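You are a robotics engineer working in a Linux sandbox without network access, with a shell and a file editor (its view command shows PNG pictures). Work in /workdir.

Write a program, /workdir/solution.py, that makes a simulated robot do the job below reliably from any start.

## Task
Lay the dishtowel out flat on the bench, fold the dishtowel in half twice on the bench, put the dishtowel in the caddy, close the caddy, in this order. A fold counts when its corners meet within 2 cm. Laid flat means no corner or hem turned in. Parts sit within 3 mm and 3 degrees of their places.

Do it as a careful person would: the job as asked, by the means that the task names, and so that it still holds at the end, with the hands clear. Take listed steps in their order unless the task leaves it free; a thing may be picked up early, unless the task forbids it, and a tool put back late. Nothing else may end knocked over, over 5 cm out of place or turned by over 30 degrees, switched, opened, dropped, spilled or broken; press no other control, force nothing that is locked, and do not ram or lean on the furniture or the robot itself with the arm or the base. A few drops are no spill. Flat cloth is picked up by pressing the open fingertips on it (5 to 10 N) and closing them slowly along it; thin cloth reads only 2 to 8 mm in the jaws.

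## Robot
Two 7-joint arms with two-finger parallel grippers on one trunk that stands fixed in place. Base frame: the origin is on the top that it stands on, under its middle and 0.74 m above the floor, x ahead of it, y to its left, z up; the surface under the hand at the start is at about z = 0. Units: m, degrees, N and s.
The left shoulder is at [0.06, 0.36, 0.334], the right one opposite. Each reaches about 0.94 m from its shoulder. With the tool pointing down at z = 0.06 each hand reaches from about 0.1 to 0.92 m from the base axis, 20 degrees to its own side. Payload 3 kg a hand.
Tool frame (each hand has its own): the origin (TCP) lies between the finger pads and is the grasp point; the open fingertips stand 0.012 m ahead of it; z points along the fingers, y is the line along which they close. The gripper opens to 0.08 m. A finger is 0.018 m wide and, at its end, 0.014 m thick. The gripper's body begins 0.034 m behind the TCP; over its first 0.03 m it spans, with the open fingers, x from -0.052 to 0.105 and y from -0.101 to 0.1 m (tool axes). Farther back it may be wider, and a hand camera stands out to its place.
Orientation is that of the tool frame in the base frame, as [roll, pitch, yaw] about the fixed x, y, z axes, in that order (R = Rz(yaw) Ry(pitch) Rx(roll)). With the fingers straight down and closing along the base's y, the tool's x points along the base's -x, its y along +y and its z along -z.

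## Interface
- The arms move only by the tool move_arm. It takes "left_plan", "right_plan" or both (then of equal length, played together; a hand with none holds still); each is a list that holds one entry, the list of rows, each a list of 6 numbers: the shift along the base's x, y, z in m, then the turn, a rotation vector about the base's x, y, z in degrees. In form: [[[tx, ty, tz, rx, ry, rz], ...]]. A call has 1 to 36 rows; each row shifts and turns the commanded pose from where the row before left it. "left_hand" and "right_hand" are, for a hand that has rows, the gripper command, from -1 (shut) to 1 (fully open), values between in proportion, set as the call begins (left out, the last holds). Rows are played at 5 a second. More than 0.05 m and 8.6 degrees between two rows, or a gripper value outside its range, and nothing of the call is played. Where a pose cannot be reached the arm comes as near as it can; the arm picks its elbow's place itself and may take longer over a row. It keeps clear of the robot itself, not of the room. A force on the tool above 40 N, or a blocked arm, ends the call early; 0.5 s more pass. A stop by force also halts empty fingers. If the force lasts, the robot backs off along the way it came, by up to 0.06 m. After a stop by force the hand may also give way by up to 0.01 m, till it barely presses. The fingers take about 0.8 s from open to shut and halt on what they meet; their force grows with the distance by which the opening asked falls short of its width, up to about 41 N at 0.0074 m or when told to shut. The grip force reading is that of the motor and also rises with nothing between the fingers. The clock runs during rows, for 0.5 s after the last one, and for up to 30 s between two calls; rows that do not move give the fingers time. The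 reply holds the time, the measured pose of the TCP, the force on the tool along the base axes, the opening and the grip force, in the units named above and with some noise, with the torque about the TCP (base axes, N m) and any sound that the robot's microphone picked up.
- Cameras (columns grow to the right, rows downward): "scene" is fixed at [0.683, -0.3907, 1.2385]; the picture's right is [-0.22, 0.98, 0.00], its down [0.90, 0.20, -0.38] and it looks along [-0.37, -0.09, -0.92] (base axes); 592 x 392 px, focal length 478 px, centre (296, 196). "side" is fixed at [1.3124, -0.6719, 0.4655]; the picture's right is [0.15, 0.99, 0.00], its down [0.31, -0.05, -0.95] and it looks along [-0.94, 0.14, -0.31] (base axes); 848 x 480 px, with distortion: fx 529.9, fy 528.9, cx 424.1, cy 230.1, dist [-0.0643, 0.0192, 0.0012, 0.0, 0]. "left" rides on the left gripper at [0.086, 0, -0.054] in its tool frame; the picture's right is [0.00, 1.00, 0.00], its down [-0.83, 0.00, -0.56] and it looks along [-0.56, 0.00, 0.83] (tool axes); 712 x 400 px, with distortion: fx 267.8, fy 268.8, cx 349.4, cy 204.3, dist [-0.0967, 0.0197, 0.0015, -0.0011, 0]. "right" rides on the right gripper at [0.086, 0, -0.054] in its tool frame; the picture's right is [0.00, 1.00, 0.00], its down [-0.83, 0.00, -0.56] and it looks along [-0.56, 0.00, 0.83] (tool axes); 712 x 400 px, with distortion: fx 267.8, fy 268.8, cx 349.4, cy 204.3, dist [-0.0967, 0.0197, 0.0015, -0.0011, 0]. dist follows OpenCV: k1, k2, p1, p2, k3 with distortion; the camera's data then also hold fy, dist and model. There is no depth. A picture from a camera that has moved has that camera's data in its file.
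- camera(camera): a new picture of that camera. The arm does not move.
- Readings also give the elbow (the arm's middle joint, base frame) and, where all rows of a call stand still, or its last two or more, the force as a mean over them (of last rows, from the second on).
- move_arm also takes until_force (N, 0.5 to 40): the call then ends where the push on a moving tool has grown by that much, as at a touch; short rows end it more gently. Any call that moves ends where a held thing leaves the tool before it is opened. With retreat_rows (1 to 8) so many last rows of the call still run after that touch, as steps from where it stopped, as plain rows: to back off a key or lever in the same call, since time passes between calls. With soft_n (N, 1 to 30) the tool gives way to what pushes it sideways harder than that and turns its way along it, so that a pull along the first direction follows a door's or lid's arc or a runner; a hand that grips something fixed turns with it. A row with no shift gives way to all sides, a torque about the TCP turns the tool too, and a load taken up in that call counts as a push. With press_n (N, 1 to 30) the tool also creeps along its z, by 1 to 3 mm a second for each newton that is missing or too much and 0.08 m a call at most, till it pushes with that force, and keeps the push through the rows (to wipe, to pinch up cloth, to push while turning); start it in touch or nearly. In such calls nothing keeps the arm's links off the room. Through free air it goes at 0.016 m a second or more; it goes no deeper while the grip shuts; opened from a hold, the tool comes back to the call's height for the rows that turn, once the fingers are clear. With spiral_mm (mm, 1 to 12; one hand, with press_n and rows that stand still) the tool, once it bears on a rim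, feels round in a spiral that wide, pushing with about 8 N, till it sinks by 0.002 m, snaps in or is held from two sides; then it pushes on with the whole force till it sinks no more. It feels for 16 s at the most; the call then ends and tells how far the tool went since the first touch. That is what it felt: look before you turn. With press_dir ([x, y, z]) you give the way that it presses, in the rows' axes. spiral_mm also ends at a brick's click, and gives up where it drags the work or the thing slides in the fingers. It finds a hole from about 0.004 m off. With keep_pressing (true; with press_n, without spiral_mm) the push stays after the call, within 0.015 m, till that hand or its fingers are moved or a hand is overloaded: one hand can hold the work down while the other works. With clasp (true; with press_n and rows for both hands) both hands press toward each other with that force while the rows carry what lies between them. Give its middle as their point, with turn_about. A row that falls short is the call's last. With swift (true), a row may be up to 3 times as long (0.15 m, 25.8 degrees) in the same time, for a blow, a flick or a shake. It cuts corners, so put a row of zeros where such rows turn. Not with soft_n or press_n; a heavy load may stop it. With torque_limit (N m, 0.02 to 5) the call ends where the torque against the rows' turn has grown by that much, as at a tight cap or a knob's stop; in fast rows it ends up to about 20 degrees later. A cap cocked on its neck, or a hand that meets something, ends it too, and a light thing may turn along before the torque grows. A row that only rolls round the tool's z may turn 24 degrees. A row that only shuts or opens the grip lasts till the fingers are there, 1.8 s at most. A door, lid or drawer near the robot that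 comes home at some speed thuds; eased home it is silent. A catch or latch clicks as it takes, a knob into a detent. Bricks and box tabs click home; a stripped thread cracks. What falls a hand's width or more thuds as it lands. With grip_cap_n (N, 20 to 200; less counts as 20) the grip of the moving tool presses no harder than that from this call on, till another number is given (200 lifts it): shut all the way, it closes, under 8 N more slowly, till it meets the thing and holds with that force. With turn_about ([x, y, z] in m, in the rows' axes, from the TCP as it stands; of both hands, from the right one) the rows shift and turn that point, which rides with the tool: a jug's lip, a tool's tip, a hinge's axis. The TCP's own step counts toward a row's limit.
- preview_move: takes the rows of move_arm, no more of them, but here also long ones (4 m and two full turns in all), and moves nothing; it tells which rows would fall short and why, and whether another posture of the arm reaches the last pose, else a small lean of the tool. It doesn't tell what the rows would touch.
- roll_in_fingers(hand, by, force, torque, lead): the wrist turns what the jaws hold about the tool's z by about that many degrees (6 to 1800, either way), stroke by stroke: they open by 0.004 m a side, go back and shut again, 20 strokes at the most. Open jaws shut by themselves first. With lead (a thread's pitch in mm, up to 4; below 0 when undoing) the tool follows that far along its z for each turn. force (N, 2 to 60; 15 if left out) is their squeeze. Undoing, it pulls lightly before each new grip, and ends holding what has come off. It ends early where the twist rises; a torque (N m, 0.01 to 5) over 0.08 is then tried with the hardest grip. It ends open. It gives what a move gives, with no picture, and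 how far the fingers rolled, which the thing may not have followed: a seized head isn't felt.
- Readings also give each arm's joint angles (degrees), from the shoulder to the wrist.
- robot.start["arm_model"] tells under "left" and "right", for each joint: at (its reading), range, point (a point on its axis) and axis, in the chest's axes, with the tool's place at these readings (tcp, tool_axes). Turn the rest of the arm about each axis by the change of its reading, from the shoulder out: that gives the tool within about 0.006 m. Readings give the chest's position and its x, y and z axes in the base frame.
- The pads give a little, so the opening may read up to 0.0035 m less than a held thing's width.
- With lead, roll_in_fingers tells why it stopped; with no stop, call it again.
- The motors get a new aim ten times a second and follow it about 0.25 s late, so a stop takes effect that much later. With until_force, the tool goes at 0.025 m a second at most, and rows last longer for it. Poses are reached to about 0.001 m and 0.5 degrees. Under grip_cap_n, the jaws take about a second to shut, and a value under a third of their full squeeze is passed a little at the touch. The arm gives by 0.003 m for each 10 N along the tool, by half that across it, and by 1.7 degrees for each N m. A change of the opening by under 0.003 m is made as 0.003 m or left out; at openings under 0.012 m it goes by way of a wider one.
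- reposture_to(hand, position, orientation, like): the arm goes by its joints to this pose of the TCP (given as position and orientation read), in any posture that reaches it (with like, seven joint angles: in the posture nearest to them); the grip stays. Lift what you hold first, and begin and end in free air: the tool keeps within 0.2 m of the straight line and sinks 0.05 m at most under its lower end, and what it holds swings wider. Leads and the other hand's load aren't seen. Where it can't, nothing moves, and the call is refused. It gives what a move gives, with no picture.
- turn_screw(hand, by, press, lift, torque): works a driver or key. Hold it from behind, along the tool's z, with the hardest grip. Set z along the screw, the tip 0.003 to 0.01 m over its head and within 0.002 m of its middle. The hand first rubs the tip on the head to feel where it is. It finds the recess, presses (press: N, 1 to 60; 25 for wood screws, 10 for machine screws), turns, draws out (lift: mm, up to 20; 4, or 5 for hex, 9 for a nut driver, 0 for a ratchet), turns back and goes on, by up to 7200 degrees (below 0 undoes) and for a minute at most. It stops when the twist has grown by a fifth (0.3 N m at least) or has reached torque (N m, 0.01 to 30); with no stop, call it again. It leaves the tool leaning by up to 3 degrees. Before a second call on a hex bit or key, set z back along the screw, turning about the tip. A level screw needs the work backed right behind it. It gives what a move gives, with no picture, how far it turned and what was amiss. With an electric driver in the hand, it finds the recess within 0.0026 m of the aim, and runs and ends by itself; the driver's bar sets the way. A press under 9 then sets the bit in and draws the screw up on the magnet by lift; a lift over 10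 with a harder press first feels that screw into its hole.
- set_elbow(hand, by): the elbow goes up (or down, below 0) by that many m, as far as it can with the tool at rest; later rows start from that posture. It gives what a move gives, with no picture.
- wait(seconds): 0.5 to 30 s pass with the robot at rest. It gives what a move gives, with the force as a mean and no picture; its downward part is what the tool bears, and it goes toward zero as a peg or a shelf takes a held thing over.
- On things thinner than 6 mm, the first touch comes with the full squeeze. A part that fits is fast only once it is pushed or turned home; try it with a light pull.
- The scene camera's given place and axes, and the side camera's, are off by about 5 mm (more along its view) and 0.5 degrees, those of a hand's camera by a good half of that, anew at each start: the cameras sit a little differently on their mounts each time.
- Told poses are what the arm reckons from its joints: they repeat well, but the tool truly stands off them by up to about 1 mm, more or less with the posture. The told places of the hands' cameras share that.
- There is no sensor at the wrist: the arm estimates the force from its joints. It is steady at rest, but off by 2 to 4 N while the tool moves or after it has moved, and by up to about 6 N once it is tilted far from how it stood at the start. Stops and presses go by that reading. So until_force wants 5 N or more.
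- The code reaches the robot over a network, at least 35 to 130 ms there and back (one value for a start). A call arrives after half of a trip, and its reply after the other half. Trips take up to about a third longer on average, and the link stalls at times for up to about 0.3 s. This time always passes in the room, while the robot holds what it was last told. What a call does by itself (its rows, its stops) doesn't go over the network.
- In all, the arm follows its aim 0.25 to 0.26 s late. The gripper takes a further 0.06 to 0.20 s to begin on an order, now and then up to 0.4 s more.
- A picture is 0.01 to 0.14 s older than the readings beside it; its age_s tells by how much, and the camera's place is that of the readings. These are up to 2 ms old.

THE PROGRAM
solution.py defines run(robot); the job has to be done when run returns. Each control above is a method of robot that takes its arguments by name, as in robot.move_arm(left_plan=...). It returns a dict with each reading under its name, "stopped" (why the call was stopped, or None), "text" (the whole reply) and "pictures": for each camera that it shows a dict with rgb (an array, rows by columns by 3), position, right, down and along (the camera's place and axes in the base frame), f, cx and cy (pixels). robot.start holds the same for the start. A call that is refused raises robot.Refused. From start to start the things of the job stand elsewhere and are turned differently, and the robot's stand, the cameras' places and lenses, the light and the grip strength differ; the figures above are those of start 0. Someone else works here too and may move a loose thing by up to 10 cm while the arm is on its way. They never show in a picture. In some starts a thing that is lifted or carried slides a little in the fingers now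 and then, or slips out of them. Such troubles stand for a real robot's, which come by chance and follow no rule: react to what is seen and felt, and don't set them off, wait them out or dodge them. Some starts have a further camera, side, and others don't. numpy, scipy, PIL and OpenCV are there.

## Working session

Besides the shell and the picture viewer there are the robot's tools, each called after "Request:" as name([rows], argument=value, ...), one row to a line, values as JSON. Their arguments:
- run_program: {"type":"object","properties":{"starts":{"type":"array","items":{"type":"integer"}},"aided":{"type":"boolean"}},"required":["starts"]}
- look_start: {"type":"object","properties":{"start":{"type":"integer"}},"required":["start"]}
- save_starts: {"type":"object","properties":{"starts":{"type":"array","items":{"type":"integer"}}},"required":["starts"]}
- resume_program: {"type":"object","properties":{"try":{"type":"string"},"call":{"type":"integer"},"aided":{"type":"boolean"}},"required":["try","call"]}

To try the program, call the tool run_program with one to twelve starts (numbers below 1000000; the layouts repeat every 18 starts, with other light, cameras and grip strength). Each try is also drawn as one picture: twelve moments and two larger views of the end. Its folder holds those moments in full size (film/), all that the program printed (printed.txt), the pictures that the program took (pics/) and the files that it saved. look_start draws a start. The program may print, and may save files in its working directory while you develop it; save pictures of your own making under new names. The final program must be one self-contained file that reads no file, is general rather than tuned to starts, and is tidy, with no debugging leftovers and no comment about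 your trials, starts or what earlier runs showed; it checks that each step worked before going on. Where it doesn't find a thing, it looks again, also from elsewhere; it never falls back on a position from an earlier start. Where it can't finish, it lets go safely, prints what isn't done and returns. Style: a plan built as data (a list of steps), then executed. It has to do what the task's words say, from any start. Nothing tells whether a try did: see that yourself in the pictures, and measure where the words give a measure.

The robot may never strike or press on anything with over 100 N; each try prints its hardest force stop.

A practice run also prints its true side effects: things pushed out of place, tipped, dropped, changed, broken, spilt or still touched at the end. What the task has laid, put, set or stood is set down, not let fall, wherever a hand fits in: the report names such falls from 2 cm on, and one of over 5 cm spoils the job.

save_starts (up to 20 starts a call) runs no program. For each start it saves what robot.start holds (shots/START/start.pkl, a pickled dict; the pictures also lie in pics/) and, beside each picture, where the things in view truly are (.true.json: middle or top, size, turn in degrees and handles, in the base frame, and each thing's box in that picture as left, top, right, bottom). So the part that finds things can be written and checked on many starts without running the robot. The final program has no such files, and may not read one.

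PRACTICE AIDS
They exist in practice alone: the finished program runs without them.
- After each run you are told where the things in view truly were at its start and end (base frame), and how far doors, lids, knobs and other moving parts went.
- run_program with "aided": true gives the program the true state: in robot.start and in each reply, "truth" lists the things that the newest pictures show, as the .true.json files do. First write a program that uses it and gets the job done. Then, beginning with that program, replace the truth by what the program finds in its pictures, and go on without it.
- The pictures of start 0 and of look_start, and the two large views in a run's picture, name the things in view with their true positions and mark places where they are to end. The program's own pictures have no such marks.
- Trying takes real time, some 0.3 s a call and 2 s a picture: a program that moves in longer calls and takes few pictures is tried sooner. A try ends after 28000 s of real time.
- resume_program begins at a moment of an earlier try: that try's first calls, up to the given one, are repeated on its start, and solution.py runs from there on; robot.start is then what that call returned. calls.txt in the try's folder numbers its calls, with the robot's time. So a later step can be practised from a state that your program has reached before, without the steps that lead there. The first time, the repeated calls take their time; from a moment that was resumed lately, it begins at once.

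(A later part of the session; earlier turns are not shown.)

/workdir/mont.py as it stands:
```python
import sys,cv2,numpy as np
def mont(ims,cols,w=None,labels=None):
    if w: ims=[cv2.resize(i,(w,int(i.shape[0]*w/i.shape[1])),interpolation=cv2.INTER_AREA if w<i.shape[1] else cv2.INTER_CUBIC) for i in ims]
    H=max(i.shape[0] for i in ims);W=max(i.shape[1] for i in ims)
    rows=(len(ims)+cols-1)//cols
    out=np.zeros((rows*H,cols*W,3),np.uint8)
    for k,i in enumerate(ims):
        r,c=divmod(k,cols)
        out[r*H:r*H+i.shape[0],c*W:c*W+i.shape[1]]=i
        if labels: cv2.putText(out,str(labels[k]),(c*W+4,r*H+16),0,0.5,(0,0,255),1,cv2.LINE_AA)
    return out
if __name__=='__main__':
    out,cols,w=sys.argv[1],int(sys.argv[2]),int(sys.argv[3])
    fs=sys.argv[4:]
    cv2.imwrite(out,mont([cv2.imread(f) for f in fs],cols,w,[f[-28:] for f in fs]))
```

```bash
cd /workdir && cat src/a_motion.py && cat dev/x6.py dev/v.py dev/resume.py dev/dbg.py
```

```text
"""Lays the dishtowel flat, folds it twice, puts it in the caddy and closes the caddy."""
from collections import namedtuple
from contextlib import suppress

import cv2
import numpy as np
from scipy import ndimage, optimize
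from scipy.spatial.transform import Rotation

HANDS = ("left", "right")
BASE = {"left": np.array([0.06, 0.36]), "right": np.array([0.06, -0.36])}
SHOULDER_HEIGHT = 0.334
FINGERTIP = 0.012
CLOTH = 0.004
TOWEL = np.array([0.41, 0.296])
BOX = np.array([0.26, 0.20])
BOX_HEIGHTS = {"caddy": (0.0, 0.055), "lid": (0.010, 0.014)}
BENCH_FRONT = 0.542


class Trouble(Exception):
    """A move or a check did not come out as it should."""


class Spoilt(Trouble):
    """The towel has to be laid out anew."""


# ---------------------------------------------------------------- geometry

# The hand camera looks towards yaw and the fingers close across it. A lean tips the
# fingers towards yaw, a roll towards yaw + 90.
Pose = namedtuple("Pose", "p yaw lean roll")
Box = namedtuple("Box", "centre yaw")


def unit(v):
    return np.asarray(v, float) / max(np.linalg.norm(v), 1e-9)


def heading(degrees):
    return np.array([np.cos(np.radians(degrees)), np.sin(np.radians(degrees))])


def bearing(v):
    return float(np.degrees(np.arctan2(v[1], v[0])))


def apart(a, b):
    return float(np.linalg.norm(np.subtract(a[:2], b[:2])))


def near(angle, to, period=360.0):
    return to + (angle - to + period / 2) % period - period / 2


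def at(xy, z, yaw=0.0, lean=0.0, roll=0.0):
    return Pose(np.array([xy[0], xy[1], z], float), float(yaw), float(lean), float(roll))


def lifted(pose, z):
    return at(pose.p, z, *pose[1:])


def axes(pose):
    turn = Rotation.from_euler("yxz", [-pose.lean, pose.roll, pose.yaw], degrees=True)
    return turn.as_matrix() @ np.diag([-1.0, 1.0, -1.0])


def blend(a, b, t, around=None):
    p = a.p + t * (b.p - a.p)
    if around is not None:
        u, v = a.p[:2] - around, b.p[:2] - around
        radius = (1 - t) * np.linalg.norm(u) + t * np.linalg.norm(v)
        p[:2] = around + radius * heading((1 - t) * bearing(u) + t * bearing(v))
    return Pose(p, *(u + t * (v - u) for u, v in zip(a[1:], b[1:])))


def easy_yaw(hand, p):
    """The yaw at which the last joint stands in the middle of its range."""
    return bearing(p[:2] - BASE[hand]) + (45 if hand == "right" else -45)


def reachable(hand, pose):
    fingers = axes(pose)[:, 2]
    flange = pose.p - 0.21 * fingers - np.r_[BASE[hand], SHOULDER_HEIGHT]
    wrist = flange - 0.088 * unit(flange - fingers * (flange @ fingers))
    return 0.235 < np.linalg.norm(wrist) < 0.70 and abs(pose.yaw - easy_yaw(hand, pose.p)) < 150


def within_reach(hand, pose):
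    """The pose, moved away from the shoulder if it lies too close to it."""
    outward = np.r_[unit(pose.p[:2] - BASE[hand]), 0.0]
    poses = (pose._replace(p=pose.p + shift * outward) for shift in np.arange(0, 0.3, 0.01))
    return next((moved for moved in poses if reachable(hand, moved)), pose)


def hand_points(pose):
    """Points on the gripper's body, with its camera, on the side of the fingers."""
    lines = (-0.052, 0.101), (0.0, 0.101), (0.05, 0.101), (0.115, 0.035)
    return pose.p + np.array([(x, y, -0.034) for x, half in lines for y in np.linspace(-half, half, 5)]) @ axes(pose).T


def box_corners(box):
    u, v = BOX[0] / 2 * heading(box.yaw), BOX[1] / 2 * heading(box.yaw + 90)
    return box.centre + np.array([u + v, u - v, -u - v, -u + v])


def outside_box(points, box, rounding=0.01):
    """How far points lie outside the footprint of the caddy or its lid (below 0: inside)."""
    q = (np.asarray(points)[..., :2] - box.centre) @ np.c_[heading(box.yaw), heading(box.yaw + 90)]
    q = np.abs(q) - BOX / 2 + rounding
    return np.linalg.norm(np.maximum(q, 0), axis=-1) + np.minimum(q.max(-1), 0) - rounding


# ---------------------------------------------------------------- arms

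class Arms:
    def __init__(self, robot):
        self.robot = robot
        self.now = dict(robot.start)

    def position(self, hand):
        return np.array(self.now[hand + "_position"], float)

    def rotation(self, hand):
        return Rotation.from_euler("xyz", self.now[hand + "_orientation"], degrees=True).as_matrix()

    def pose(self, hand):
        turn = Rotation.from_matrix(self.rotation(hand) @ np.diag([-1.0, 1.0, -1.0]))
        pitch, roll, yaw = turn.as_euler("yxz", degrees=True)
        p = self.position(hand)
        return Pose(p, near(yaw, easy_yaw(hand, p)), -pitch, roll)

    def gap(self, hand):
        return self.now[hand + "_finger_gap"]

    def push(self, hand):
        return self.now[hand + "_contact_force"][2]

    def holds(self, hand):
        return 0.0012 < self.gap(hand) < 0.026

    def call(self, control, **arguments):
        try:
            reply = getattr(self.robot, control)(**arguments)
        except self.robot.Refused as refusal:
            raise Trouble(f"{control} was refused: {refusal}") from None
        self.now.update(reply)
        return reply

    def play(self, rows, gap=None, **options):
        for first in range(0, len(next(iter(rows.values()))), 36):
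            plans = {hand + "_plan": [part[first:first + 36]] for hand, part in rows.items()}
            grips = {} if gap is None else {hand + "_hand": float(np.clip(gap / 0.04 - 1, -1, 1)) for hand in rows}
            stopped = self.call("move_arm", **plans, **grips, **options)["stopped"]
            if stopped:
                return stopped
        return None

    def rest(self, hands, rows=1, gap=None, **options):
        return self.play({hand: [[0.0] * 6] * rows for hand in hands}, gap, **options)

    def move(self, ways, gap=None, step=0.045, swing=False, feel=None, **options):
        """Takes the hands through their poses together. With feel (N), tells if a touch ended the move."""
        ways = {hand: [self.pose(hand)] + ([way] if isinstance(way, Pose) else list(way)) for hand, way in ways.items()}
        trails = {hand: [] for hand in ways}
        for leg in range(1, len(next(iter(ways.values())))):
            legs = {hand: (way[leg - 1], way[leg], BASE[hand] if swing else None) for hand, way in ways.items()}
            count = 1
            for a, b, around in legs.values():
                line = [blend(a, b, t, around).p for t in np.linspace(0, 1, 9)]
                length = 8 * np.linalg.norm(np.diff(line, axis=0), axis=1).max()
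                count = max(count, int(np.ceil(max(length / step, np.linalg.norm(np.subtract(b[1:], a[1:])) / 8))))
            for hand, (a, b, around) in legs.items():
                trails[hand] += [blend(a, b, (i + 1) / count, around) for i in range(count)]
        rows = {hand: self.rows(hand, trail) for hand, trail in trails.items()}
        stopped = self.play(rows, gap, **options, **({"until_force": feel} if feel else {}))
        if stopped and feel and "force" in stopped:
            return True
        if stopped:
            raise Trouble(stopped)
        for hand, way in ways.items():
            if np.linalg.norm(self.position(hand) - way[-1].p) > 0.014:
                raise Trouble(f"the {hand} hand fell short of its pose")
        return False

    def rows(self, hand, trail):
        p, r, rows = self.position(hand), self.rotation(hand), []
        for pose in trail:
            turn = Rotation.from_matrix(axes(pose) @ r.T).as_rotvec(degrees=True)
            turn *= min(1.0, 8.5 / max(np.linalg.norm(turn), 1e-9))
            rows.append([*map(float, pose.p - p), *map(float, turn)])
            p, r = pose.p, Rotation.from_rotvec(turn, degrees=True).as_matrix() @ r
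        return rows

    def rise(self, hands, z=0.11):
        low = {hand: within_reach(hand, lifted(self.pose(hand), z)) for hand in hands if self.position(hand)[2] < z - 0.015}
        if low:
            self.move(low)

    def travel(self, poses, gap=None):
        """Takes empty hands to poses in free air and leaves their elbows up."""
        self.rise(poses)
        try:
            self.move(poses, gap, swing=True)
        except Trouble:
            if self.now["stopped"]:
                raise
        for hand, pose in poses.items():
            if np.linalg.norm(self.position(hand) - pose.p) > 0.007:
                self.reposture(hand, pose)
            elif self.wound_up(hand):
                with suppress(Trouble):
                    self.reposture(hand, pose)
        self.raise_elbows(poses)

    def raise_elbows(self, hands):
        for hand in hands:
            if self.wound_up(hand):
                self.call("set_elbow", hand=hand, by=0.3)

    def wound_up(self, hand):
        sideways = (self.now[hand + "_elbow"][:2] - BASE[hand]) @ heading(easy_yaw(hand, self.position(hand))
                                                                         + (45 if hand == "right" else 135))
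        return abs(self.now[hand + "_joint angles"][2]) > 60 or abs(sideways) > 0.17

    def reposture(self, hand, pose):
        azimuth, side = bearing(pose.p[:2] - BASE[hand]), 1 if hand == "right" else -1
        self.call("reposture_to", hand=hand, position=pose.p.tolist(),
                  orientation=Rotation.from_matrix(axes(pose)).as_euler("xyz", degrees=True).tolist(),
                  like=[side * azimuth, 10.0, 0.0, 115.0, 0.0, 55.0, side * (azimuth - pose.yaw)])



ORDER = []
def rel(tag):
    C = np.array(true()['own_corners']) * 1000
    if not ORDER:
        o = np.argsort(C[:, 1]); r = o[:2][np.argsort(C[o[:2], 2])]; lf = o[2:][np.argsort(C[o[2:], 2])]
        ORDER.extend([r[0], r[1], lf[1], lf[0]])
    P = C[ORDER]; f = lambda p: '(%d,%d,%d)' % tuple(p.round())
    if tag == 'strip': log('REL', tag, 'R', f(P[1] - P[0]), 'L', f(P[2] - P[3]))
    else: log('REL', tag, f(P[0]), *[f(p - P[0]) for p in P[1:]], 'S=%.0f' % np.linalg.norm(P[:, None, :2] - P[:, :2], axis=2).max(), 'top%d' % (true()['top_z'] * 1000))
def snap(job, tag, cam='right'):
    job.arms.robot.camera(camera=cam); rel(tag)
def seen(job, tag, z):
    t = job.find_towel(z); rel(tag); return t
def fold_over(job, strip, side=0.074, gap=0.055, out=0.003, over=0.01, lat=-0.005, roll=12, z=0.042, away=((0.023, 0.06, 0), (0.043, 0.11, 0)), open_to=0.05, peak=0.166):
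    along = strip.oblong()[1]; yaw = bearing(along) - 90; front = heading(yaw); inset = side * front
    job.pinch({"right": at(strip.end(along, front) - inset - (gap / 2 - out) * along, 0.02, yaw, 0, -6)}, gap)
    middle = strip.end(-along, front) - inset + (TOWEL[0] / 2 + 0.017) * along
    job.carry({"right": [at(middle + 0.09 * along, 0.08, yaw), at(middle, peak, yaw)]}, step=0.03)
    end = job.outline(job.picture("right"), 2 * CLOTH).end(-along, front) - inset + lat * front
    goal = end + (gap - out + 0.003 - over) * along
    job.carry({"right": [at(end + 0.125 * along, 0.09, yaw, 0, roll * 2 / 3), at(goal, z, yaw, 0, roll)]}, step=0.03)
    job.arms.rest(["right"], gap=open_to)
    job.arms.move({"right": [at(goal - d * along, h, yaw, 0, r) for d, h, r in away]})
    job.arms.rise(['right'])
    job.towel_spot = end + TOWEL[0] / 4 * along
def fold_lift(job, strip, shift=0.0, gap=0.06, way=((0, .10), (0, .235), (-.10, .235), (-.10, .18), (-.04, .11), (0.04, .05), (0.07, .035)), twist=0, roll=0, y0=-0.47):
    centre, along = strip.oblong()[:2]; yaw = bearing(along) - 90; front = heading(yaw)
    middle = (strip.end(along, front) + strip.end(-along, front)) / 2 - 0.074 * front
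    job.pinch({"right": at(middle + shift * along, 0.022, yaw + twist)}, gap)
    job.carry({"right": [at((middle[0], y0 + d), z, 0, 0, roll * (d > -0.05 and z < 0.15 and i > 1)) for i, (d, z) in enumerate(way)]}, step=0.03)
    job.release(['right'], 0.032)
    job.towel_spot = np.array([middle[0], y0 + way[-1][0] - 0.08])
BASE_WAY = [(s, z, -12 * min(1, (z - 0.02) / 0.06)) for s, z in STOW_WAY]
def stow(job, packet, gap=0.06, out=0.003, roll=-12, way=BASE_WAY, open_to=0.04, still=0, side=0.0, z=0.025, trace=False, step=0.02, scoop=0, stages=()):
    caddy = CADDY_IN_LINE
    centre, along = packet.oblong()[:2]; front = heading(bearing(along) - 90)
    spine = centre + ((packet.end(along, front) - centre) @ along) * along + side * front
    pose = at(spine - (gap / 2 - out) * along, z, bearing(front), 0, roll)
    if stages:
        job.touch({'right': pose}, gap)
        for g, r in stages:
            job.arms.rest(['right'], gap=g); p = job.arms.pose('right')
            job.arms.play({'right': job.arms.rows('right', [blend(p, p._replace(roll=r), t) for t in (.33, .66, 1, 1, 1)])}, press_n=PRESS, press_dir=[0, 0, -1])
            log('REL stage z%.1f gap %.1f F%s' % (job.arms.position('right')[2] * 1000, job.arms.gap('right') * 1000, job.arms.push('right')))
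        job.arms.rest(['right'], gap=0.0)
    elif scoop:
        job.touch({'right': pose}, gap); p = job.arms.pose('right')
        q = at(p.p, p.p[2] - 0.003, p.yaw, p.lean, scoop)
        job.arms.play({'right': job.arms.rows('right', [blend(p, q, t) for t in (.1, .35, .6, .85, 1, 1)])}, gap=0.0)
    elif still:
        job.touch({'right': pose}, gap); p = job.arms.pose('right')
        for k in range(1, still + 1):
            g = gap - (gap - 0.016) * k / still
            job.arms.move({'right': p._replace(p=p.p - (gap - g) / 2 * axes(p)[:, 1])}, gap=g)
        job.arms.rest(['right'], gap=0.0)
    else: job.pinch({"right": pose}, gap)
    log('REL pinch z%.1f gap %.1f F%s' % (job.arms.position('right')[2] * 1000, job.arms.gap('right') * 1000, job.arms.push('right')))
    if trace: snap(job, 'pinched')
    poses = [at(caddy.centre - s * heading(caddy.yaw) + side * heading(0), z, caddy.yaw + 90, 0, r) for s, z, r in way]
    for part in ([[q] for q in poses] if trace else [poses]):
        job.carry({"right": part}, step=step)
        if trace: snap(job, 'way')
    job.arms.rest(["right"], gap=open_to)
    job.towel_spot = caddy.centre
def run(robot):
    job = preset(robot, 60); job.boxes['caddy'] = CADDY_IN_LINE
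    f, s = V[RUN]; log('NOTE', f, s); f = dict(f)
    strip = seen(job, 'strip', 2 * CLOTH)
    (fold_lift if f.pop('lift', 0) else fold_over)(job, strip, **f)
    packet = seen(job, 'bench', 4 * CLOTH)
    if s is None: return
    stow(job, packet, **s)
    seen(job, 'caddy', 5 * CLOTH)
LOW = ((.03, .042, 0), (.055, .05, 0))
F2 = dict(away=LOW, lat=-.003)
FAR = [(-0.35, 0.05, -6), (-0.23, 0.105, -12), (-0.09, 0.105, -12), (-0.01, 0.09, -12), (0.055, 0.07, -6), (0.09, 0.05, 0), (0.091, 0.04, 0), (0.08, 0.034, 0)]
A = ((.038, -19),); B = ((.038, -12),)
V = {83: (F2, dict(way=FAR, out=.003, stages=A, gap=.05, roll=-14)), 84: (F2, dict(way=FAR, out=.007, stages=A)),
     85: (F2, dict(way=FAR, out=.005, stages=A)), 86: (F2, dict(way=FAR, out=.007, stages=B)),
     87: (F2, dict(way=FAR, out=.007, stages=B, gap=.065)), 88: (F2, dict(way=FAR, out=.011, stages=A, gap=.065))}


import glob as _glob
def preset(robot, src):
    robot = Spy(robot)
    job = Job(robot)
    d = f'/workdir/runs/{src:03d}_start{START}'
    t = open(d + '/log.txt').read()
    job.mounts['right'] = np.array(_json.loads(_re.findall(r'MOUNT (\[.*?\])', t)[-1])) / 1000
    for h in HANDS:
        g = sorted(_glob.glob(f'{d}/v*_{h}.png'))
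        if g: job.casts[h] = colour_cast({'rgb': cv2.imread(g[0])[:, :, ::-1]})
    log('MOUNT', job.mounts['right'] * 1000)
    m = _re.findall(r'BOX caddy \[(.*?), (.*?)\] (\S+)', t)[1]
    job.caddy_home = job.boxes['caddy'] = Box(np.array([float(m[0]), float(m[1])]), float(m[2]))
    job.boxes['lid'] = LID_ASIDE
    job.towel_spot = WORK
    return job


import time as _time, json as _json, os as _os, re as _re
START = int((_re.findall(r'start(\d+)', _os.getcwd()) or [0])[0])
RUN = int((_re.findall(r'runs.(\d+)', _os.getcwd()) or [0])[0])
_T0 = _time.time()
SPY = None
LIMIT = 1300
class Enough(Exception): pass
def log(*a):
    with open('log.txt', 'a') as f: print(*[round(x, 4) if isinstance(x, float) else x.round(4).tolist() if isinstance(x, np.ndarray) else x for x in a], file=f)
def true(name='dishtowel'):
    t = SPY.truth
    if isinstance(t, dict): t = t['things']
    for x in t or []:
        if x['name'] == name: return x
def log_corners(tag):
    t = true()
    if t: log('TRUE', tag, (np.array(t['own_corners']) * 1000).round().astype(int).tolist(), t['lies_open'], t['top_z'])
def log_spread(n):
    t = true()
    if not t: return
    C = np.array(t['own_corners']) * 1000
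    if n == 2:
        C = C[np.argsort(C[:, 1])]; o = []
        for P in (C[:2], C[2:]):
            P = P[np.argsort(P[:, 2])]; o.append((P[1, :2] - P[0, :2]).round().astype(int).tolist())
        log('SPREAD', 2, str(o).replace(' ', ''))
    else: log('SPREAD', n, '=%.0f' % np.linalg.norm(C[:, None, :2] - C[:, :2], axis=2).max())
def log_box(kind, box):
    t = true('caddy' if kind == 'caddy' else 'caddy lid')
    log('BOX', kind, box.centre, box.yaw, *(['err', (box.centre - t['centre'][:2]) * 1000, near(box.yaw - t['yaw'] + 90, 0, 180), 'z', t['centre'][2], t['tilt']] if t else []))
class Spy:
    """development wrapper: logs every call"""
    def __init__(s, robot):
        global SPY
        SPY = s
        s._r = robot; s.start = robot.start; s.Refused = robot.Refused; s.n = 0; s.now = {}; s.truth = robot.start.get('truth'); s.t = robot.start['time']
    def __getattr__(s, name):
        def call(**k):
            try: r = getattr(s._r, name)(**k)
            except s.Refused as e:
                log('REFUSED', name, str(e)[:200]); raise
            s.n += 1
            if s.t - s.start['time'] > LIMIT: raise Enough
            if r.get('truth'): s.truth = r['truth']
            s.t = r.get('time', s.t); s.now.update({a: b for a, b in r.items() if a.endswith(('_position', '_orientation', '_gap'))})
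            head = f"[{s.n} t={s.t:.1f} rt={_time.time()-_T0:.0f}]"
            if name == 'camera':
                t = true()
                log(head, 'pic', k['camera'], *([t['own_corners'], t['lies_open'], t['top_z']] if t else []))
                p = r['pictures'][k['camera']]
                cv2.imwrite(f"v{s.n:03d}_{k['camera']}.png", np.ascontiguousarray(p['rgb'][:, :, ::-1]))
                _json.dump({**{a: np.asarray(b).tolist() for a, b in p.items() if a != 'rgb'}, 'truth': s.truth,
                            'now': s.now},
                           open(f"v{s.n:03d}_{k['camera']}.json", 'w'))
            elif name == 'preview_move': log(head, r['text'])
            else:
                hs = [h for h in ('left', 'right') if h + '_plan' in k or k.get('hand') == h] or ['left', 'right']
                o = {a: b for a, b in k.items() if not a.endswith('_plan') and a not in ('position', 'orientation', 'like')}
                extra = [l for l in r['text'].split('\n') if l and not l.startswith(('time', 'left_', 'right_', 'chest', 'stopped')) and 'joints allow' not in l]
                log(head, *[f"{h[0].upper()}{np.round(r[h+'_position'],4 if 'until_force' in k or 'press_n' in k else 3).tolist()} F{r[h+'_contact_force'][2]} g{r[h+'_finger_gap']*1000:.1f}/{r[h+'_finger_force']:.0f} j{r[h+'_joint angles'][2]:.0f},{r[h+'_joint angles'][5]:.0f}" for h in hs],
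                    ' '.join(f'{a}={b:.2f}' if isinstance(b,float) else f'{a}={b}' for a, b in o.items()), ('STOP ' + r['stopped'][8:75]) if r['stopped'] else '', *[l[l.find('(')+1:][:130] if 'out of reach' in l else l for l in extra])
                if (r['stopped'] and 'as much as' not in r['stopped']) or any('out of reach' in l for l in extra): log('    joints', *[r[h+'_joint angles'] for h in hs])
            return r
        return call
def side_picture():
    if 'side' in SPY.start['pictures']: SPY.camera(camera='side')
```

```bash
cd /workdir && sed -n 286,330p src/c_job.py && cat src/b_vision.py
```

```text
                break
            self.release(["right"], 0.032)
            for _ in range(3):
                towel, held = self.outline(self.look(WORK + [0.01, -0.04])), arms.position("left")[:2]
                corner = self.long_hem_corner(towel, held, span)
                if self.pinch({"right": self.corner_grip("right", corner or towel.farthest(held))}, rumpled=0.025):
                    break
            self.check_hold(HANDS)
            if corner:
                log('LAY', 'forward' if backward else 'backward', 'first')  # dev
                self.lay_by_hem(not backward)
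                return
        self.release(HANDS, 0.035)

    def open_hem(self, towel):
        """The corners of a long hem that both hands can take, the front one first, or None."""
        corners = sorted((corner for corner in towel.corners() if corner.flaw < 4), key=lambda corner: -corner.tip[0])
        for left in corners:
            for right in corners:
                hem = left.tip - right.tip
                if (towel.area > 0.65 * TOWEL.prod() and abs(np.linalg.norm(hem) - TOWEL[0]) < 0.015 and hem[1] > 0.33
                        and self.corner_grip("left", left) and self.corner_grip("right", right)):
                    return {"left": left, "right": right}
        return None

    def draw_back(self, hem):
        """Slides the spread towel wholly onto the bench, with the fingertips near its back hem."""
        def poses(left, along):
            inside = left + 0.045 * heading(bearing(along) - 90)
            return {"left": at(inside - 0.045 * along, 0.018, bearing(along) - 260),
                    "right": at(inside - (TOWEL[0] - 0.045) * along, 0.02, bearing(along) - 90, -15)}

        self.touch(poses(hem["left"].tip, unit(hem["left"].tip - hem["right"].tip)), 0.03)
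        goals = poses(np.array([BACK_HEM, LEFT_END]), heading(90))
        self.arms.move({hand: lifted(goals[hand], self.arms.position(hand)[2]) for hand in HANDS}, step=0.01,
                       press_n=PRESS - 2, press_dir=[0, 0, -1])
        self.arms.rise(HANDS)

    def lay_again(self, towel, hem):
        for hand in ("right", "left"):
            self.pinch({hand: self.corner_grip(hand, hem[hand])}, rumpled=0.015)
            self.check_hold([hand])
        backward = towel.centre[0] > (hem["left"].tip[0] + hem["right"].tip[0]) / 2
        log('LAY', 'backward' if backward else 'forward', 'again')  # dev
        self.lay_by_hem(backward, towel.area > 0.9 * TOWEL.prod())
# ---------------------------------------------------------------- pictures

def colour_cast(picture):
    """The tint of a camera, from a picture that is mostly bench and wall."""
    rgb = cv2.GaussianBlur(np.asarray(picture["rgb"], np.float32), (0, 0), 2)[::4, ::4].reshape(-1, 3) + 1
    tints = rgb / rgb.mean(1, keepdims=True)
    tints = tints[(rgb.max(1) < 245) & (rgb.mean(1) > np.percentile(rgb.mean(1), 25))]
    cast = np.median(tints, 0)
    for _ in range(3):
        distance = np.linalg.norm(tints - cast, axis=1)
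        cast = tints[distance <= np.percentile(distance, 40)].mean(0)
    return cast


class View:
    """A picture with its camera. mount is the camera's shift (m) and turn (rad) on its holder, cast its tint."""

    def __init__(self, picture, mount, cast):
        self.rgb = cv2.GaussianBlur(np.asarray(picture["rgb"] / cast, np.float32), (0, 0), 0.7)
        self.told = np.array(picture["position"]), np.array([picture["right"], picture["down"], picture["along"]])
        self.matrix = np.array([[picture["f"], 0, picture["cx"]],
                                [0, picture.get("fy", picture["f"]), picture["cy"]], [0, 0, 1]], float)
        self.dist = np.array(picture.get("dist", [0] * 5), float)
        self.remount(mount)

    def remount(self, mount):
        self.origin = self.told[0] + mount[:3] @ self.told[1]
        self.axes = Rotation.from_rotvec(np.array(mount[3:])).as_matrix() @ self.told[1]

    def project(self, points):
        q = (np.asarray(points, float) - self.origin) @ self.axes.T
        depth = np.maximum(q[..., 2], 1e-6)
        x, y = q[..., 0] / depth, q[..., 1] / depth
        k1, k2, p1, p2, k3 = self.dist
        r = np.minimum(x * x + y * y, 5.0)
        s = 1 + r * (k1 + r * (k2 + r * k3))
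        u = x * s + 2 * p1 * x * y + p2 * (r + 2 * x * x)
        v = y * s + p1 * (r + 2 * y * y) + 2 * p2 * x * y
        return np.stack([u, v], -1) * self.matrix.diagonal()[:2] + self.matrix[:2, 2] - 0.5

    def sights(self, pixels):
        """The lines of sight through pixels, in the camera's axes."""
        flat = np.asarray(pixels, float).reshape(-1, 1, 2) + 0.5
        flat = cv2.undistortPointsIter(flat, self.matrix, self.dist, None, None, (3, 30, 1e-9)).reshape(-1, 2)
        return np.c_[flat, np.ones(len(flat))]

    def on_level(self, sights, z):
        d = sights @ self.axes
        return self.origin[:2] + d[:, :2] * ((z - self.origin[2]) / np.minimum(d[:, 2:], -1e-3))

    def in_the_clear(self, pixels):
        """Which pixels lie away from the picture's border and from the hand's own fingers."""
        u, v = np.asarray(pixels, float).T
        right, down = ((np.c_[u, v] - self.matrix[:2, 2]) / self.matrix[0, 0]).T
        fingers = (down > 0.29) & (np.abs(right) < 0.35 + 0.9 * down)
        return (u > 3) & (v > 3) & (u < self.rgb.shape[1] - 4) & (v < self.rgb.shape[0] - 4) & ~fingers

    def yellow(self):
        r, g, b = np.moveaxis(self.rgb, -1, 0)
        return (np.minimum(r, g) - b) / (np.maximum(r, g) + 8)

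    def light(self):
        return np.log(self.rgb[..., :2].mean(2) + 4)

    def teal_shapes(self):
        """For each teal thing, the lines of sight that graze it."""
        r, g, b = np.moveaxis(self.rgb, -1, 0)
        teal = np.minimum(g, b) - r
        labels, count = ndimage.label(teal > 0.22 * (np.maximum(g, b) + 8))
        edge = cv2.resize(teal - 0.5 * ndimage.grey_dilation(teal, 5), None, fx=3, fy=3, interpolation=cv2.INTER_CUBIC)
        covered = ndimage.binary_dilation(self.yellow() > 0.25, iterations=2)
        shapes = []
        for label in np.nonzero(np.bincount(labels.ravel())[1:] > 1200)[0] + 1:
            blob = np.kron(labels == label, np.ones((3, 3), np.uint8))
            inner, outer = (change(blob, np.ones((11, 11))) > 0 for change in (cv2.erode, cv2.dilate))
            mask = (inner | (outer & (edge > 0))).astype(np.uint8)
            ring = max(cv2.findContours(mask, cv2.RETR_EXTERNAL, cv2.CHAIN_APPROX_NONE)[0], key=len)[::6, 0]
            pixels = (ring - 1) / 3
            clear = self.in_the_clear(pixels)
            usable = clear & ~covered[ring[:, 1] // 3, ring[:, 0] // 3]
            if usable.sum() > 20:
                shapes.append(Shape(self, self.sights(pixels), usable, clear.mean() > 0.93))
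        return shapes

    def top_edge(self, start, inward, along, z):
        """How far inward from start the top layer of cloth begins. Each layer is a step up in brightness."""
        depths = np.arange(-0.015, 0.06, 0.0005)
        grid = start + depths[:, None, None] * inward + np.arange(0, 0.025, 0.0005)[:, None] * along
        pixels = self.project(np.dstack([grid, np.full(grid.shape[:2], z)])).astype(np.float32)
        light, yellow = (cv2.remap(image, pixels, None, cv2.INTER_LINEAR) for image in (self.light(), self.yellow()))
        rim = int(np.median(np.argmax(yellow > 0.55 * np.median(yellow[-40:]), axis=0)))
        steps = ndimage.gaussian_filter1d(light.mean(1), 2.5, order=1)
        peaks = np.nonzero((steps == ndimage.maximum_filter1d(steps, 7)) & (steps > 0.015))[0]
        return depths[max([rim, *peaks])]

    def lowest_cloth(self, xy):
        """The height of the lowest point of the towel, which hangs over xy."""
        yellow = self.yellow()
        pixels = np.argwhere(ndimage.binary_propagation(yellow > 0.45, mask=yellow > 0.22))[:, ::-1]
        if len(pixels) > 200:
            d = self.sights(pixels) @ self.axes
            points = self.origin + d * (xy[1] - self.origin[1]) / d[:, 1:2]
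            heights = np.sort(points[np.abs(points[:, 0] - xy[0]) < 0.12, 2])
            if len(heights) > 200:
                return heights[3]
        raise Trouble("the hanging towel is not in view")

    def from_above(self, image, low, high, z, cell):
        x, y = np.meshgrid(np.arange(low[0], high[0], cell), np.arange(low[1], high[1], cell), indexing="ij")
        pixels = self.project(np.stack([x, y, np.full_like(x, z)], -1)).astype(np.float32)
        return cv2.remap(image, pixels[..., 0], pixels[..., 1], cv2.INTER_LINEAR)


class Shape:
    """The silhouette of the caddy or of its lid."""

    def __init__(self, view, sights, usable, whole):
        self.view, self.sights, self.whole = view, sights[usable], whole
        centre, size, angle = cv2.minAreaRect(view.on_level(sights, 0.03).astype(np.float32))
        self.rough = Box(np.array(centre), angle + (0 if size[0] > size[1] else 90))

    def misfit(self, box, heights):
        return np.min([outside_box(self.view.on_level(self.sights, z), box) for z in np.linspace(*heights, 4)], 0)

    def fit(self, heights):
        """The best place for a box that spans these heights, and how far the silhouette is off it."""
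        best = optimize.least_squares(lambda v: self.misfit(Box(v[:2], v[2]), heights),
                                      np.r_[self.rough.centre, self.rough.yaw], loss="soft_l1", f_scale=0.001,
                                      x_scale=[0.001, 0.001, 0.5])
        return Box(best.x[:2], near(best.x[2], 0, 180)), float(np.percentile(np.abs(best.fun), 70))


def camera_mount(shapes, box, heights):
    """How a hand camera sits on its holder, from its views of one box."""
    scale = np.array([0.003] * 3 + [0.005] * 3 + [0.001, 0.001, 0.5, 0.0005])

    def misfit(v):
        mount, place = (v * scale)[:6], (v * scale)[6:]
        for shape in shapes:
            shape.view.remount(mount)
        moved = Box(box.centre + place[:2], box.yaw + place[2])
        return np.concatenate([(shape.misfit(moved, heights) - place[3]) / 0.001 for shape in shapes]
                              + [v[:6], v[9:]])

    return (optimize.least_squares(misfit, np.zeros(10), loss="soft_l1").x * scale)[:6]


Corner = namedtuple("Corner", "tip inward flaw sides")


class Outline:
    """The towel's silhouette, taken as lying at height z."""

    CELL = 0.001

    def __init__(self, view, z=CLOTH):
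        self.view, self.z, self.area = view, z, 0.0
        yellow = view.yellow()
        pixels = np.argwhere(yellow > 0.38)[::7]
        if len(pixels) < 40:
            return
        spots = view.on_level(view.sights(pixels[:, ::-1]), z)
        on_bench = (spots[:, 0] < BENCH_FRONT) & (np.linalg.norm(spots - view.origin[:2], axis=1) < 0.7)
        if on_bench.sum() < 40:
            return
        level = 0.55 * np.median(yellow[tuple(pixels[on_bench].T)])
        self.low = spots[on_bench].min(0) - 0.03
        self.high = np.minimum(spots[on_bench].max(0) + 0.03, [BENCH_FRONT + 0.05, np.inf])
        top = view.from_above(yellow, self.low, self.high, z, self.CELL)
        labels, count = ndimage.label(top > level)
        sizes = np.bincount(labels[top > max(level, 0.38)], minlength=count + 1)
        if sizes.max() < 1000:
            return
        self.mask = ndimage.binary_fill_holes(labels == sizes.argmax())
        self.points = self.low + np.argwhere(self.mask) * self.CELL
        self.area, self.centre = len(self.points) * self.CELL ** 2, self.points.mean(0)
        self.depth = ndimage.distance_transform_edt(np.pad(self.mask, 1))[1:-1, 1:-1] * self.CELL
        ring = max(cv2.findContours(self.mask.astype(np.uint8), cv2.RETR_EXTERNAL, cv2.CHAIN_APPROX_NONE)[0], key=len)
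        ring = ndimage.gaussian_filter1d(ring[:, 0, ::-1].astype(float), 1.0, axis=0, mode="wrap")
        if cv2.contourArea(ring.astype(np.float32), True) < 0:
            ring = ring[::-1]
        ring = np.r_[ring, ring[:1]]
        run = np.r_[0, np.cumsum(np.linalg.norm(np.diff(ring, axis=0), axis=1))]
        ring = np.stack([np.interp(np.arange(int(run[-1])), run, ring[:, i]) for i in (0, 1)], 1)
        self.ring = self.low + ring * self.CELL

    def sample(self, image, points):
        return ndimage.map_coordinates(image, np.moveaxis((points - self.low) / self.CELL, -1, 0), order=1)

    def corner_at(self, i):
        """The corner at this point of the ring. Its flaw is small where two straight hems meet squarely."""
        count, sides = len(self.ring), []
        for sign in (-1, 1):
            part = self.ring[(i + sign * np.arange(6, 45)) % count]
            middle = part.mean(0)
            way = np.linalg.svd(part - middle, full_matrices=False)[2][0]
            way *= np.sign(way @ (part[-1] - part[0]))
            sides.append((middle, way, np.abs((part - middle) @ [way[1], -way[0]]).max()))
        (m, u, crooked_u), (k, v, crooked_v) = sides
        angle = (bearing(u) - bearing(v)) % 360
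        tip, blunt = self.ring[i], 0.02
        if 20 < angle < 160:
            crossing = m + u * np.linalg.solve(np.c_[u, -v], k - m)[0]
            blunt = np.linalg.norm(self.ring[(i + np.arange(-8, 9)) % count] - crossing, axis=1).min()
            tip = crossing if blunt < 0.005 else tip
        flaw = abs(angle - 90) / 10 + blunt / 0.002 + max(crooked_u, crooked_v) / 0.001
        inward = unit(self.points[np.linalg.norm(self.points - tip, axis=1) < 0.06].mean(0) - tip)
        return Corner(tip, inward, flaw, (u, v))

    def corners(self):
        bend = 0
        for span in (10, 25):
            u, v = np.roll(self.ring, span, 0) - self.ring, np.roll(self.ring, -span, 0) - self.ring
            bend = bend + np.degrees(np.arctan2(u[:, 1], u[:, 0]) - np.arctan2(v[:, 1], v[:, 0])) % 360 / 2
        peaks = np.nonzero((bend == ndimage.minimum_filter1d(bend, 31, mode="wrap")) & (bend < 145))[0]
        corners = (self.corner_at(i) for i in peaks if self.ring[i, 0] < BENCH_FRONT)
        return sorted(corners, key=lambda corner: corner.flaw)

    def farthest(self, point):
        return self.corner_at(int(np.linalg.norm(self.ring - point[:2], axis=1).argmax()))

    def seams(self):
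        """How much darker than the cloth around it each spot is: hems and folds show as dark lines."""
        light = self.view.from_above(self.view.light(), self.low, self.high, self.z, self.CELL)
        weight = (self.depth > 0.003).astype(np.float32)
        fine, broad = (cv2.GaussianBlur(light * weight, (0, 0), s) / (cv2.GaussianBlur(weight, (0, 0), s) + 1e-6)
                       for s in (1.3, 7))
        return (broad - fine) * weight

    def hem_in_view(self, tip, way, length=0.24):
        """The share of a hem that nothing covers, followed from its corner."""
        seams = self.seams()
        seams[self.mask & (self.depth <= 0.003)] = 1
        along, across = np.arange(0, length, 0.004), np.arange(-0.04, 0.0401, 0.001)
        strip = tip + along[:, None, None] * way + across[:, None] * np.array([-way[1], way[0]])
        best = np.where(np.abs(across) < 0.004, 0.0, -np.inf)
        for row in np.clip(self.sample(seams, strip) / 0.04, 0, 1):
            best = np.maximum(best, ndimage.maximum_filter1d(best, 3) - 0.2) + row
        return best.max() / len(along)

    def oblong(self):
        """The smallest rectangle round it: middle, direction of its length (towards +y), length and width."""
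        centre, size, angle = cv2.minAreaRect(self.ring.astype(np.float32))
        return np.array(centre), heading(near(angle + (0 if size[0] > size[1] else 90), 90, 180)), max(size), min(size)

    def end(self, way, side):
        """The corner of a strip where its end towards way meets its edge towards side."""
        along, across = self.ring @ way, self.ring @ side
        last = along > np.percentile(along, 98) - 0.05
        middle = (across[last].min() + across[last].max()) / 2
        reach = np.median(along[last & (np.abs(across - middle) < 0.045)])
        return reach * way + np.median(across[(np.abs(along - reach + 0.03) < 0.02) & (across > middle)]) * side

    def tip(self, way):
        return self.ring[np.argmax(self.ring @ way)]

    def corner_spread(self, way, side):
        """How far apart the corners of the layers lie, where the end towards way meets the edge towards side."""
        tips = self.tip(way + 0.6 * side), self.tip(side + 0.6 * way)
        outermost = (tips[0] @ way) * way + (tips[1] @ side) * side
        top = (outermost - self.view.top_edge(outermost - 0.012 * side, -way, -side, self.z) * way
               - self.view.top_edge(outermost - 0.025 * way, -side, -way, self.z) * side)
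        return max(apart(*tips), *(apart(top, tip) for tip in (*tips, outermost)))

    def whole(self):
        return self.view.in_the_clear(self.view.project(np.c_[self.ring, np.full(len(self.ring), self.z)])).all()

    def is_covered(self, corner):
        """Whether the edge of another layer runs across a corner."""
        line = corner.tip + np.arange(0.015, 0.075, 0.001)[:, None] * corner.inward
        seams, aside = self.seams(), 0.006 * heading(bearing(corner.inward) + 90)
        return np.median([self.sample(seams, line + k * aside).max() for k in (-1, 0, 1)]) > 0.1

    def overhangs(self, left, right):
        """Whether it lies spread from these two corners to the bench's edge and hangs over it."""
        depth = BENCH_FRONT - (left[0] + right[0]) / 2
        front = self.points[abs(self.points[:, 0] - BENCH_FRONT + 0.01) < 0.003]
        return (0.2 < depth < TOWEL[1] + 0.005 and self.area > 0.97 * TOWEL[0] * depth
                and len(front) > 0 and np.ptp(front[:, 1]) > TOWEL[0] - 0.02)

    def is_flat(self):
        """Whether it shows its full size, out to all four corners, and lies wholly on the bench."""
        yaw = bearing(self.oblong()[1])
        tips = np.array([self.tip(heading(yaw + turn)) for turn in (45, 135, 225, 315)])
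        sides = np.linalg.norm(tips - np.roll(tips, -1, 0), axis=1)
        return (self.area > TOWEL.prod() and (sides > np.tile(TOWEL - [0.008, 0.006], 2)).all()
                and self.is_smooth(0.006) and self.ring[:, 0].max() < BENCH_FRONT)

    def is_smooth(self, margin):
        """Whether no edge or ruck shows farther than this inside the silhouette."""
        return self.seams()[self.depth > margin].max(initial=0) < 0.12
```

```bash
cd /workdir && cat dev/ed.py sm lg rl; ls runs | tail -15; cat dev/tools.py dev/xs.py
```

```text
A,B,C='src/a_motion.py','src/b_vision.py','src/c_job.py'
def sub(f,a,b):
    s=open(f).read()
    assert s.count(a)==1,(s.count(a),a)
    open(f,'w').write(s.replace(a,b))
def between(f,a,b,new):
    s=open(f).read(); i=s.index(a); j=s.index(b,i)
    open(f,'w').write(s[:i]+new+s[j:])
#!/usr/bin/env python3
import sys,glob,re
for d in sorted(glob.glob(f'/workdir/runs/{sys.argv[1]}_start*'),key=lambda d:int(d.split('start')[-1])):
    o=[];t='0';why=''
    for l in open(d+'/log.txt'):
        w=l.split()
        if not w: continue
        m=re.match(r'\[(\d+) t=([\d.]+)',l)
        if m:
            n,t=m[1],m[2]; k=re.search(r'row \d+[^:]*: ([^;]*)',l); why=k[1][:26] if k and 'changed' not in k[1] else ''
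            if 'passed its limit' in l: o.append('FORCE')
        elif w[0]=='HANG': o.append('H%d/%d'%(float(w[1])*100,float(w[2])*100))
        elif w[0]=='TIP': o.append('T%.0f'%float(w[3]))
        elif w[0]=='SPAN': o.append('S%d'%(float(w[1])*100))
        elif w[0]=='LAY': o.append(w[1][:4].upper()+('*' if w[2]=='again' else ''))
        elif w[0]=='TOWEL': o.append('(%d%%)'%(float(w[1])*100))
        elif w[0]=='TROUBLE': o.append(f'!{n}:'+' '.join(w[2:]).replace('the ','').replace(' of its pose','').replace(' hand','')[:32]+(f'<{why}>' if why else '')+'!')
        elif w[0]=='STEP' and w[1] not in('find','make','lay'): o.append(f'|{n}:'+w[1]+' '+w[-1]+'|')
        elif w[0] in('SPREAD','LID','NOTE','CLOSE'): o.append(l.strip())
    print(d.split('start')[-1],f't={t}',' '.join(o))
#!/bin/bash
sed 's/ rt=[0-9]*//; s/ \(left\|right\)_hand=[-0-9.]*//g; s/, /,/g; s/STOP in row [0-9]* ([a-z ]*): the force on the tool changed.*/TOUCH/' runs/$1/log.txt | cut -c1-${2:-190}
#!/bin/bash
cd /workdir; for r in $(seq -f %03g $1 ${2:-$1}); do for d in runs/${r}_*; do echo "${d#runs/} $(grep -h '^NOTE' $d/log.txt | cut -c6-260 | tr -d "' " | tr '\n' ' ')"; grep -h '^REL' $d/log.txt | grep -v "${NOSTRIP:-^$}" | sed 's/^REL/   /'; grep -h Error $d/printed.txt; grep -h 'Trouble' $d/printed.txt | tail -1; done; done
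074_start144
075_start142
076_start144
077_start142
078_start144
079_start142
080_start144
081_start142
082_start144
083_start142
084_start144
085_start142
086_start144
087_start142
088_start144
import sys,glob,json,re,os
sys.path.insert(0,'/workdir')
from mont import mont
exec(open('/workdir/src/a_motion.py').read()+open('/workdir/src/b_vision.py').read())
def mount_of(f):
    try: t=open(os.path.dirname(f)+'/log.txt').read()
    except OSError: return np.zeros(6)
    m=re.findall(r'MOUNT (\[.*?\])',t)
    return np.array(json.loads(m[-1]))/1000 if m and f.endswith('right.png') else np.zeros(6)
_casts={}
def cast_of(f):
    g=sorted(glob.glob(os.path.dirname(f)+'/v*_'+f.split('_')[-1]))[0]
    if g not in _casts: _casts[g]=colour_cast({'rgb':cv2.imread(g)[:,:,::-1]}) if 'side' not in g else np.ones(3)
    return _casts[g]
def load(f,cal=True):
    p=json.load(open(f[:-4]+'.json'));p['rgb']=cv2.imread(f)[:,:,::-1].copy()
    v=View(p,mount_of(f) if cal else np.zeros(6),cast_of(f));v.bgr=np.ascontiguousarray(p['rgb'][:,:,::-1]);v.truth=p.get('truth');v.now=p.get('now');v.name=re.sub(r'.*runs/|start','',f)[:-4];return v
def thing(v,name='dishtowel'):
    t=v.truth
    if isinstance(t,dict): t=t['things']
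    for x in t or []:
        if x['name']==name: return x
def top(v,box=(.12,.58,-.75,-.1),cell=.0015,z=CLOTH,marks=True):
    im=v.from_above(v.bgr,(box[0],box[2]),(box[1],box[3]),z,cell)
    im=np.clip(im*(190/max(np.percentile(im,80),1)),0,255).astype(np.uint8)
    t=thing(v)
    if t and marks:
        for i,c in enumerate(t['own_corners']):
            q=v.on_level(v.sights(v.project(np.array([c]))),z)[0]
            q=(int((q[1]-box[2])/cell),int((q[0]-box[0])/cell));cv2.circle(im,q,2,(0,0,255),-1);cv2.putText(im,str(i),(q[0]+3,q[1]),0,.4,(255,0,0))
    return im
def dirs(run): return sorted(glob.glob(f'/workdir/runs/{run}_start*'),key=lambda d:int(d.split('start')[-1]))
def tagged(d,tag):
    """the pictures that precede log lines starting with tag"""
    out=[];last=None
    for l in open(d+'/log.txt'):
        m=re.match(r'\[(\d+) .*\] pic (\w+)',l)
        if m: last=f'{d}/v{int(m[1]):03d}_{m[2]}.png'
        elif re.match(tag,l) and last and last not in out: out.append(last)
    return out
def sheet(fs,cols=4,out='/workdir/m1.png',raw=None,**k):
    V=[load(f) for f in fs]
    cv2.imwrite(out,mont([v.bgr if raw else top(v,**k) for v in V],cols,raw,[v.name for v in V]))
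exec(open('/workdir/dev/tools.py').read())
a,b=int(sys.argv[1]),int(sys.argv[2]); tag=sys.argv[3] if len(sys.argv)>3 else 'bench'
fs=[f for r in range(a,b+1) for d in dirs('%03d'%r) for f in tagged(d,'REL '+tag)]
sheet(fs,4,box=(.28,.50,-.67,-.37) if tag=='bench' else (.28,.50,-.09,.21),cell=.0007,z=.018)
```

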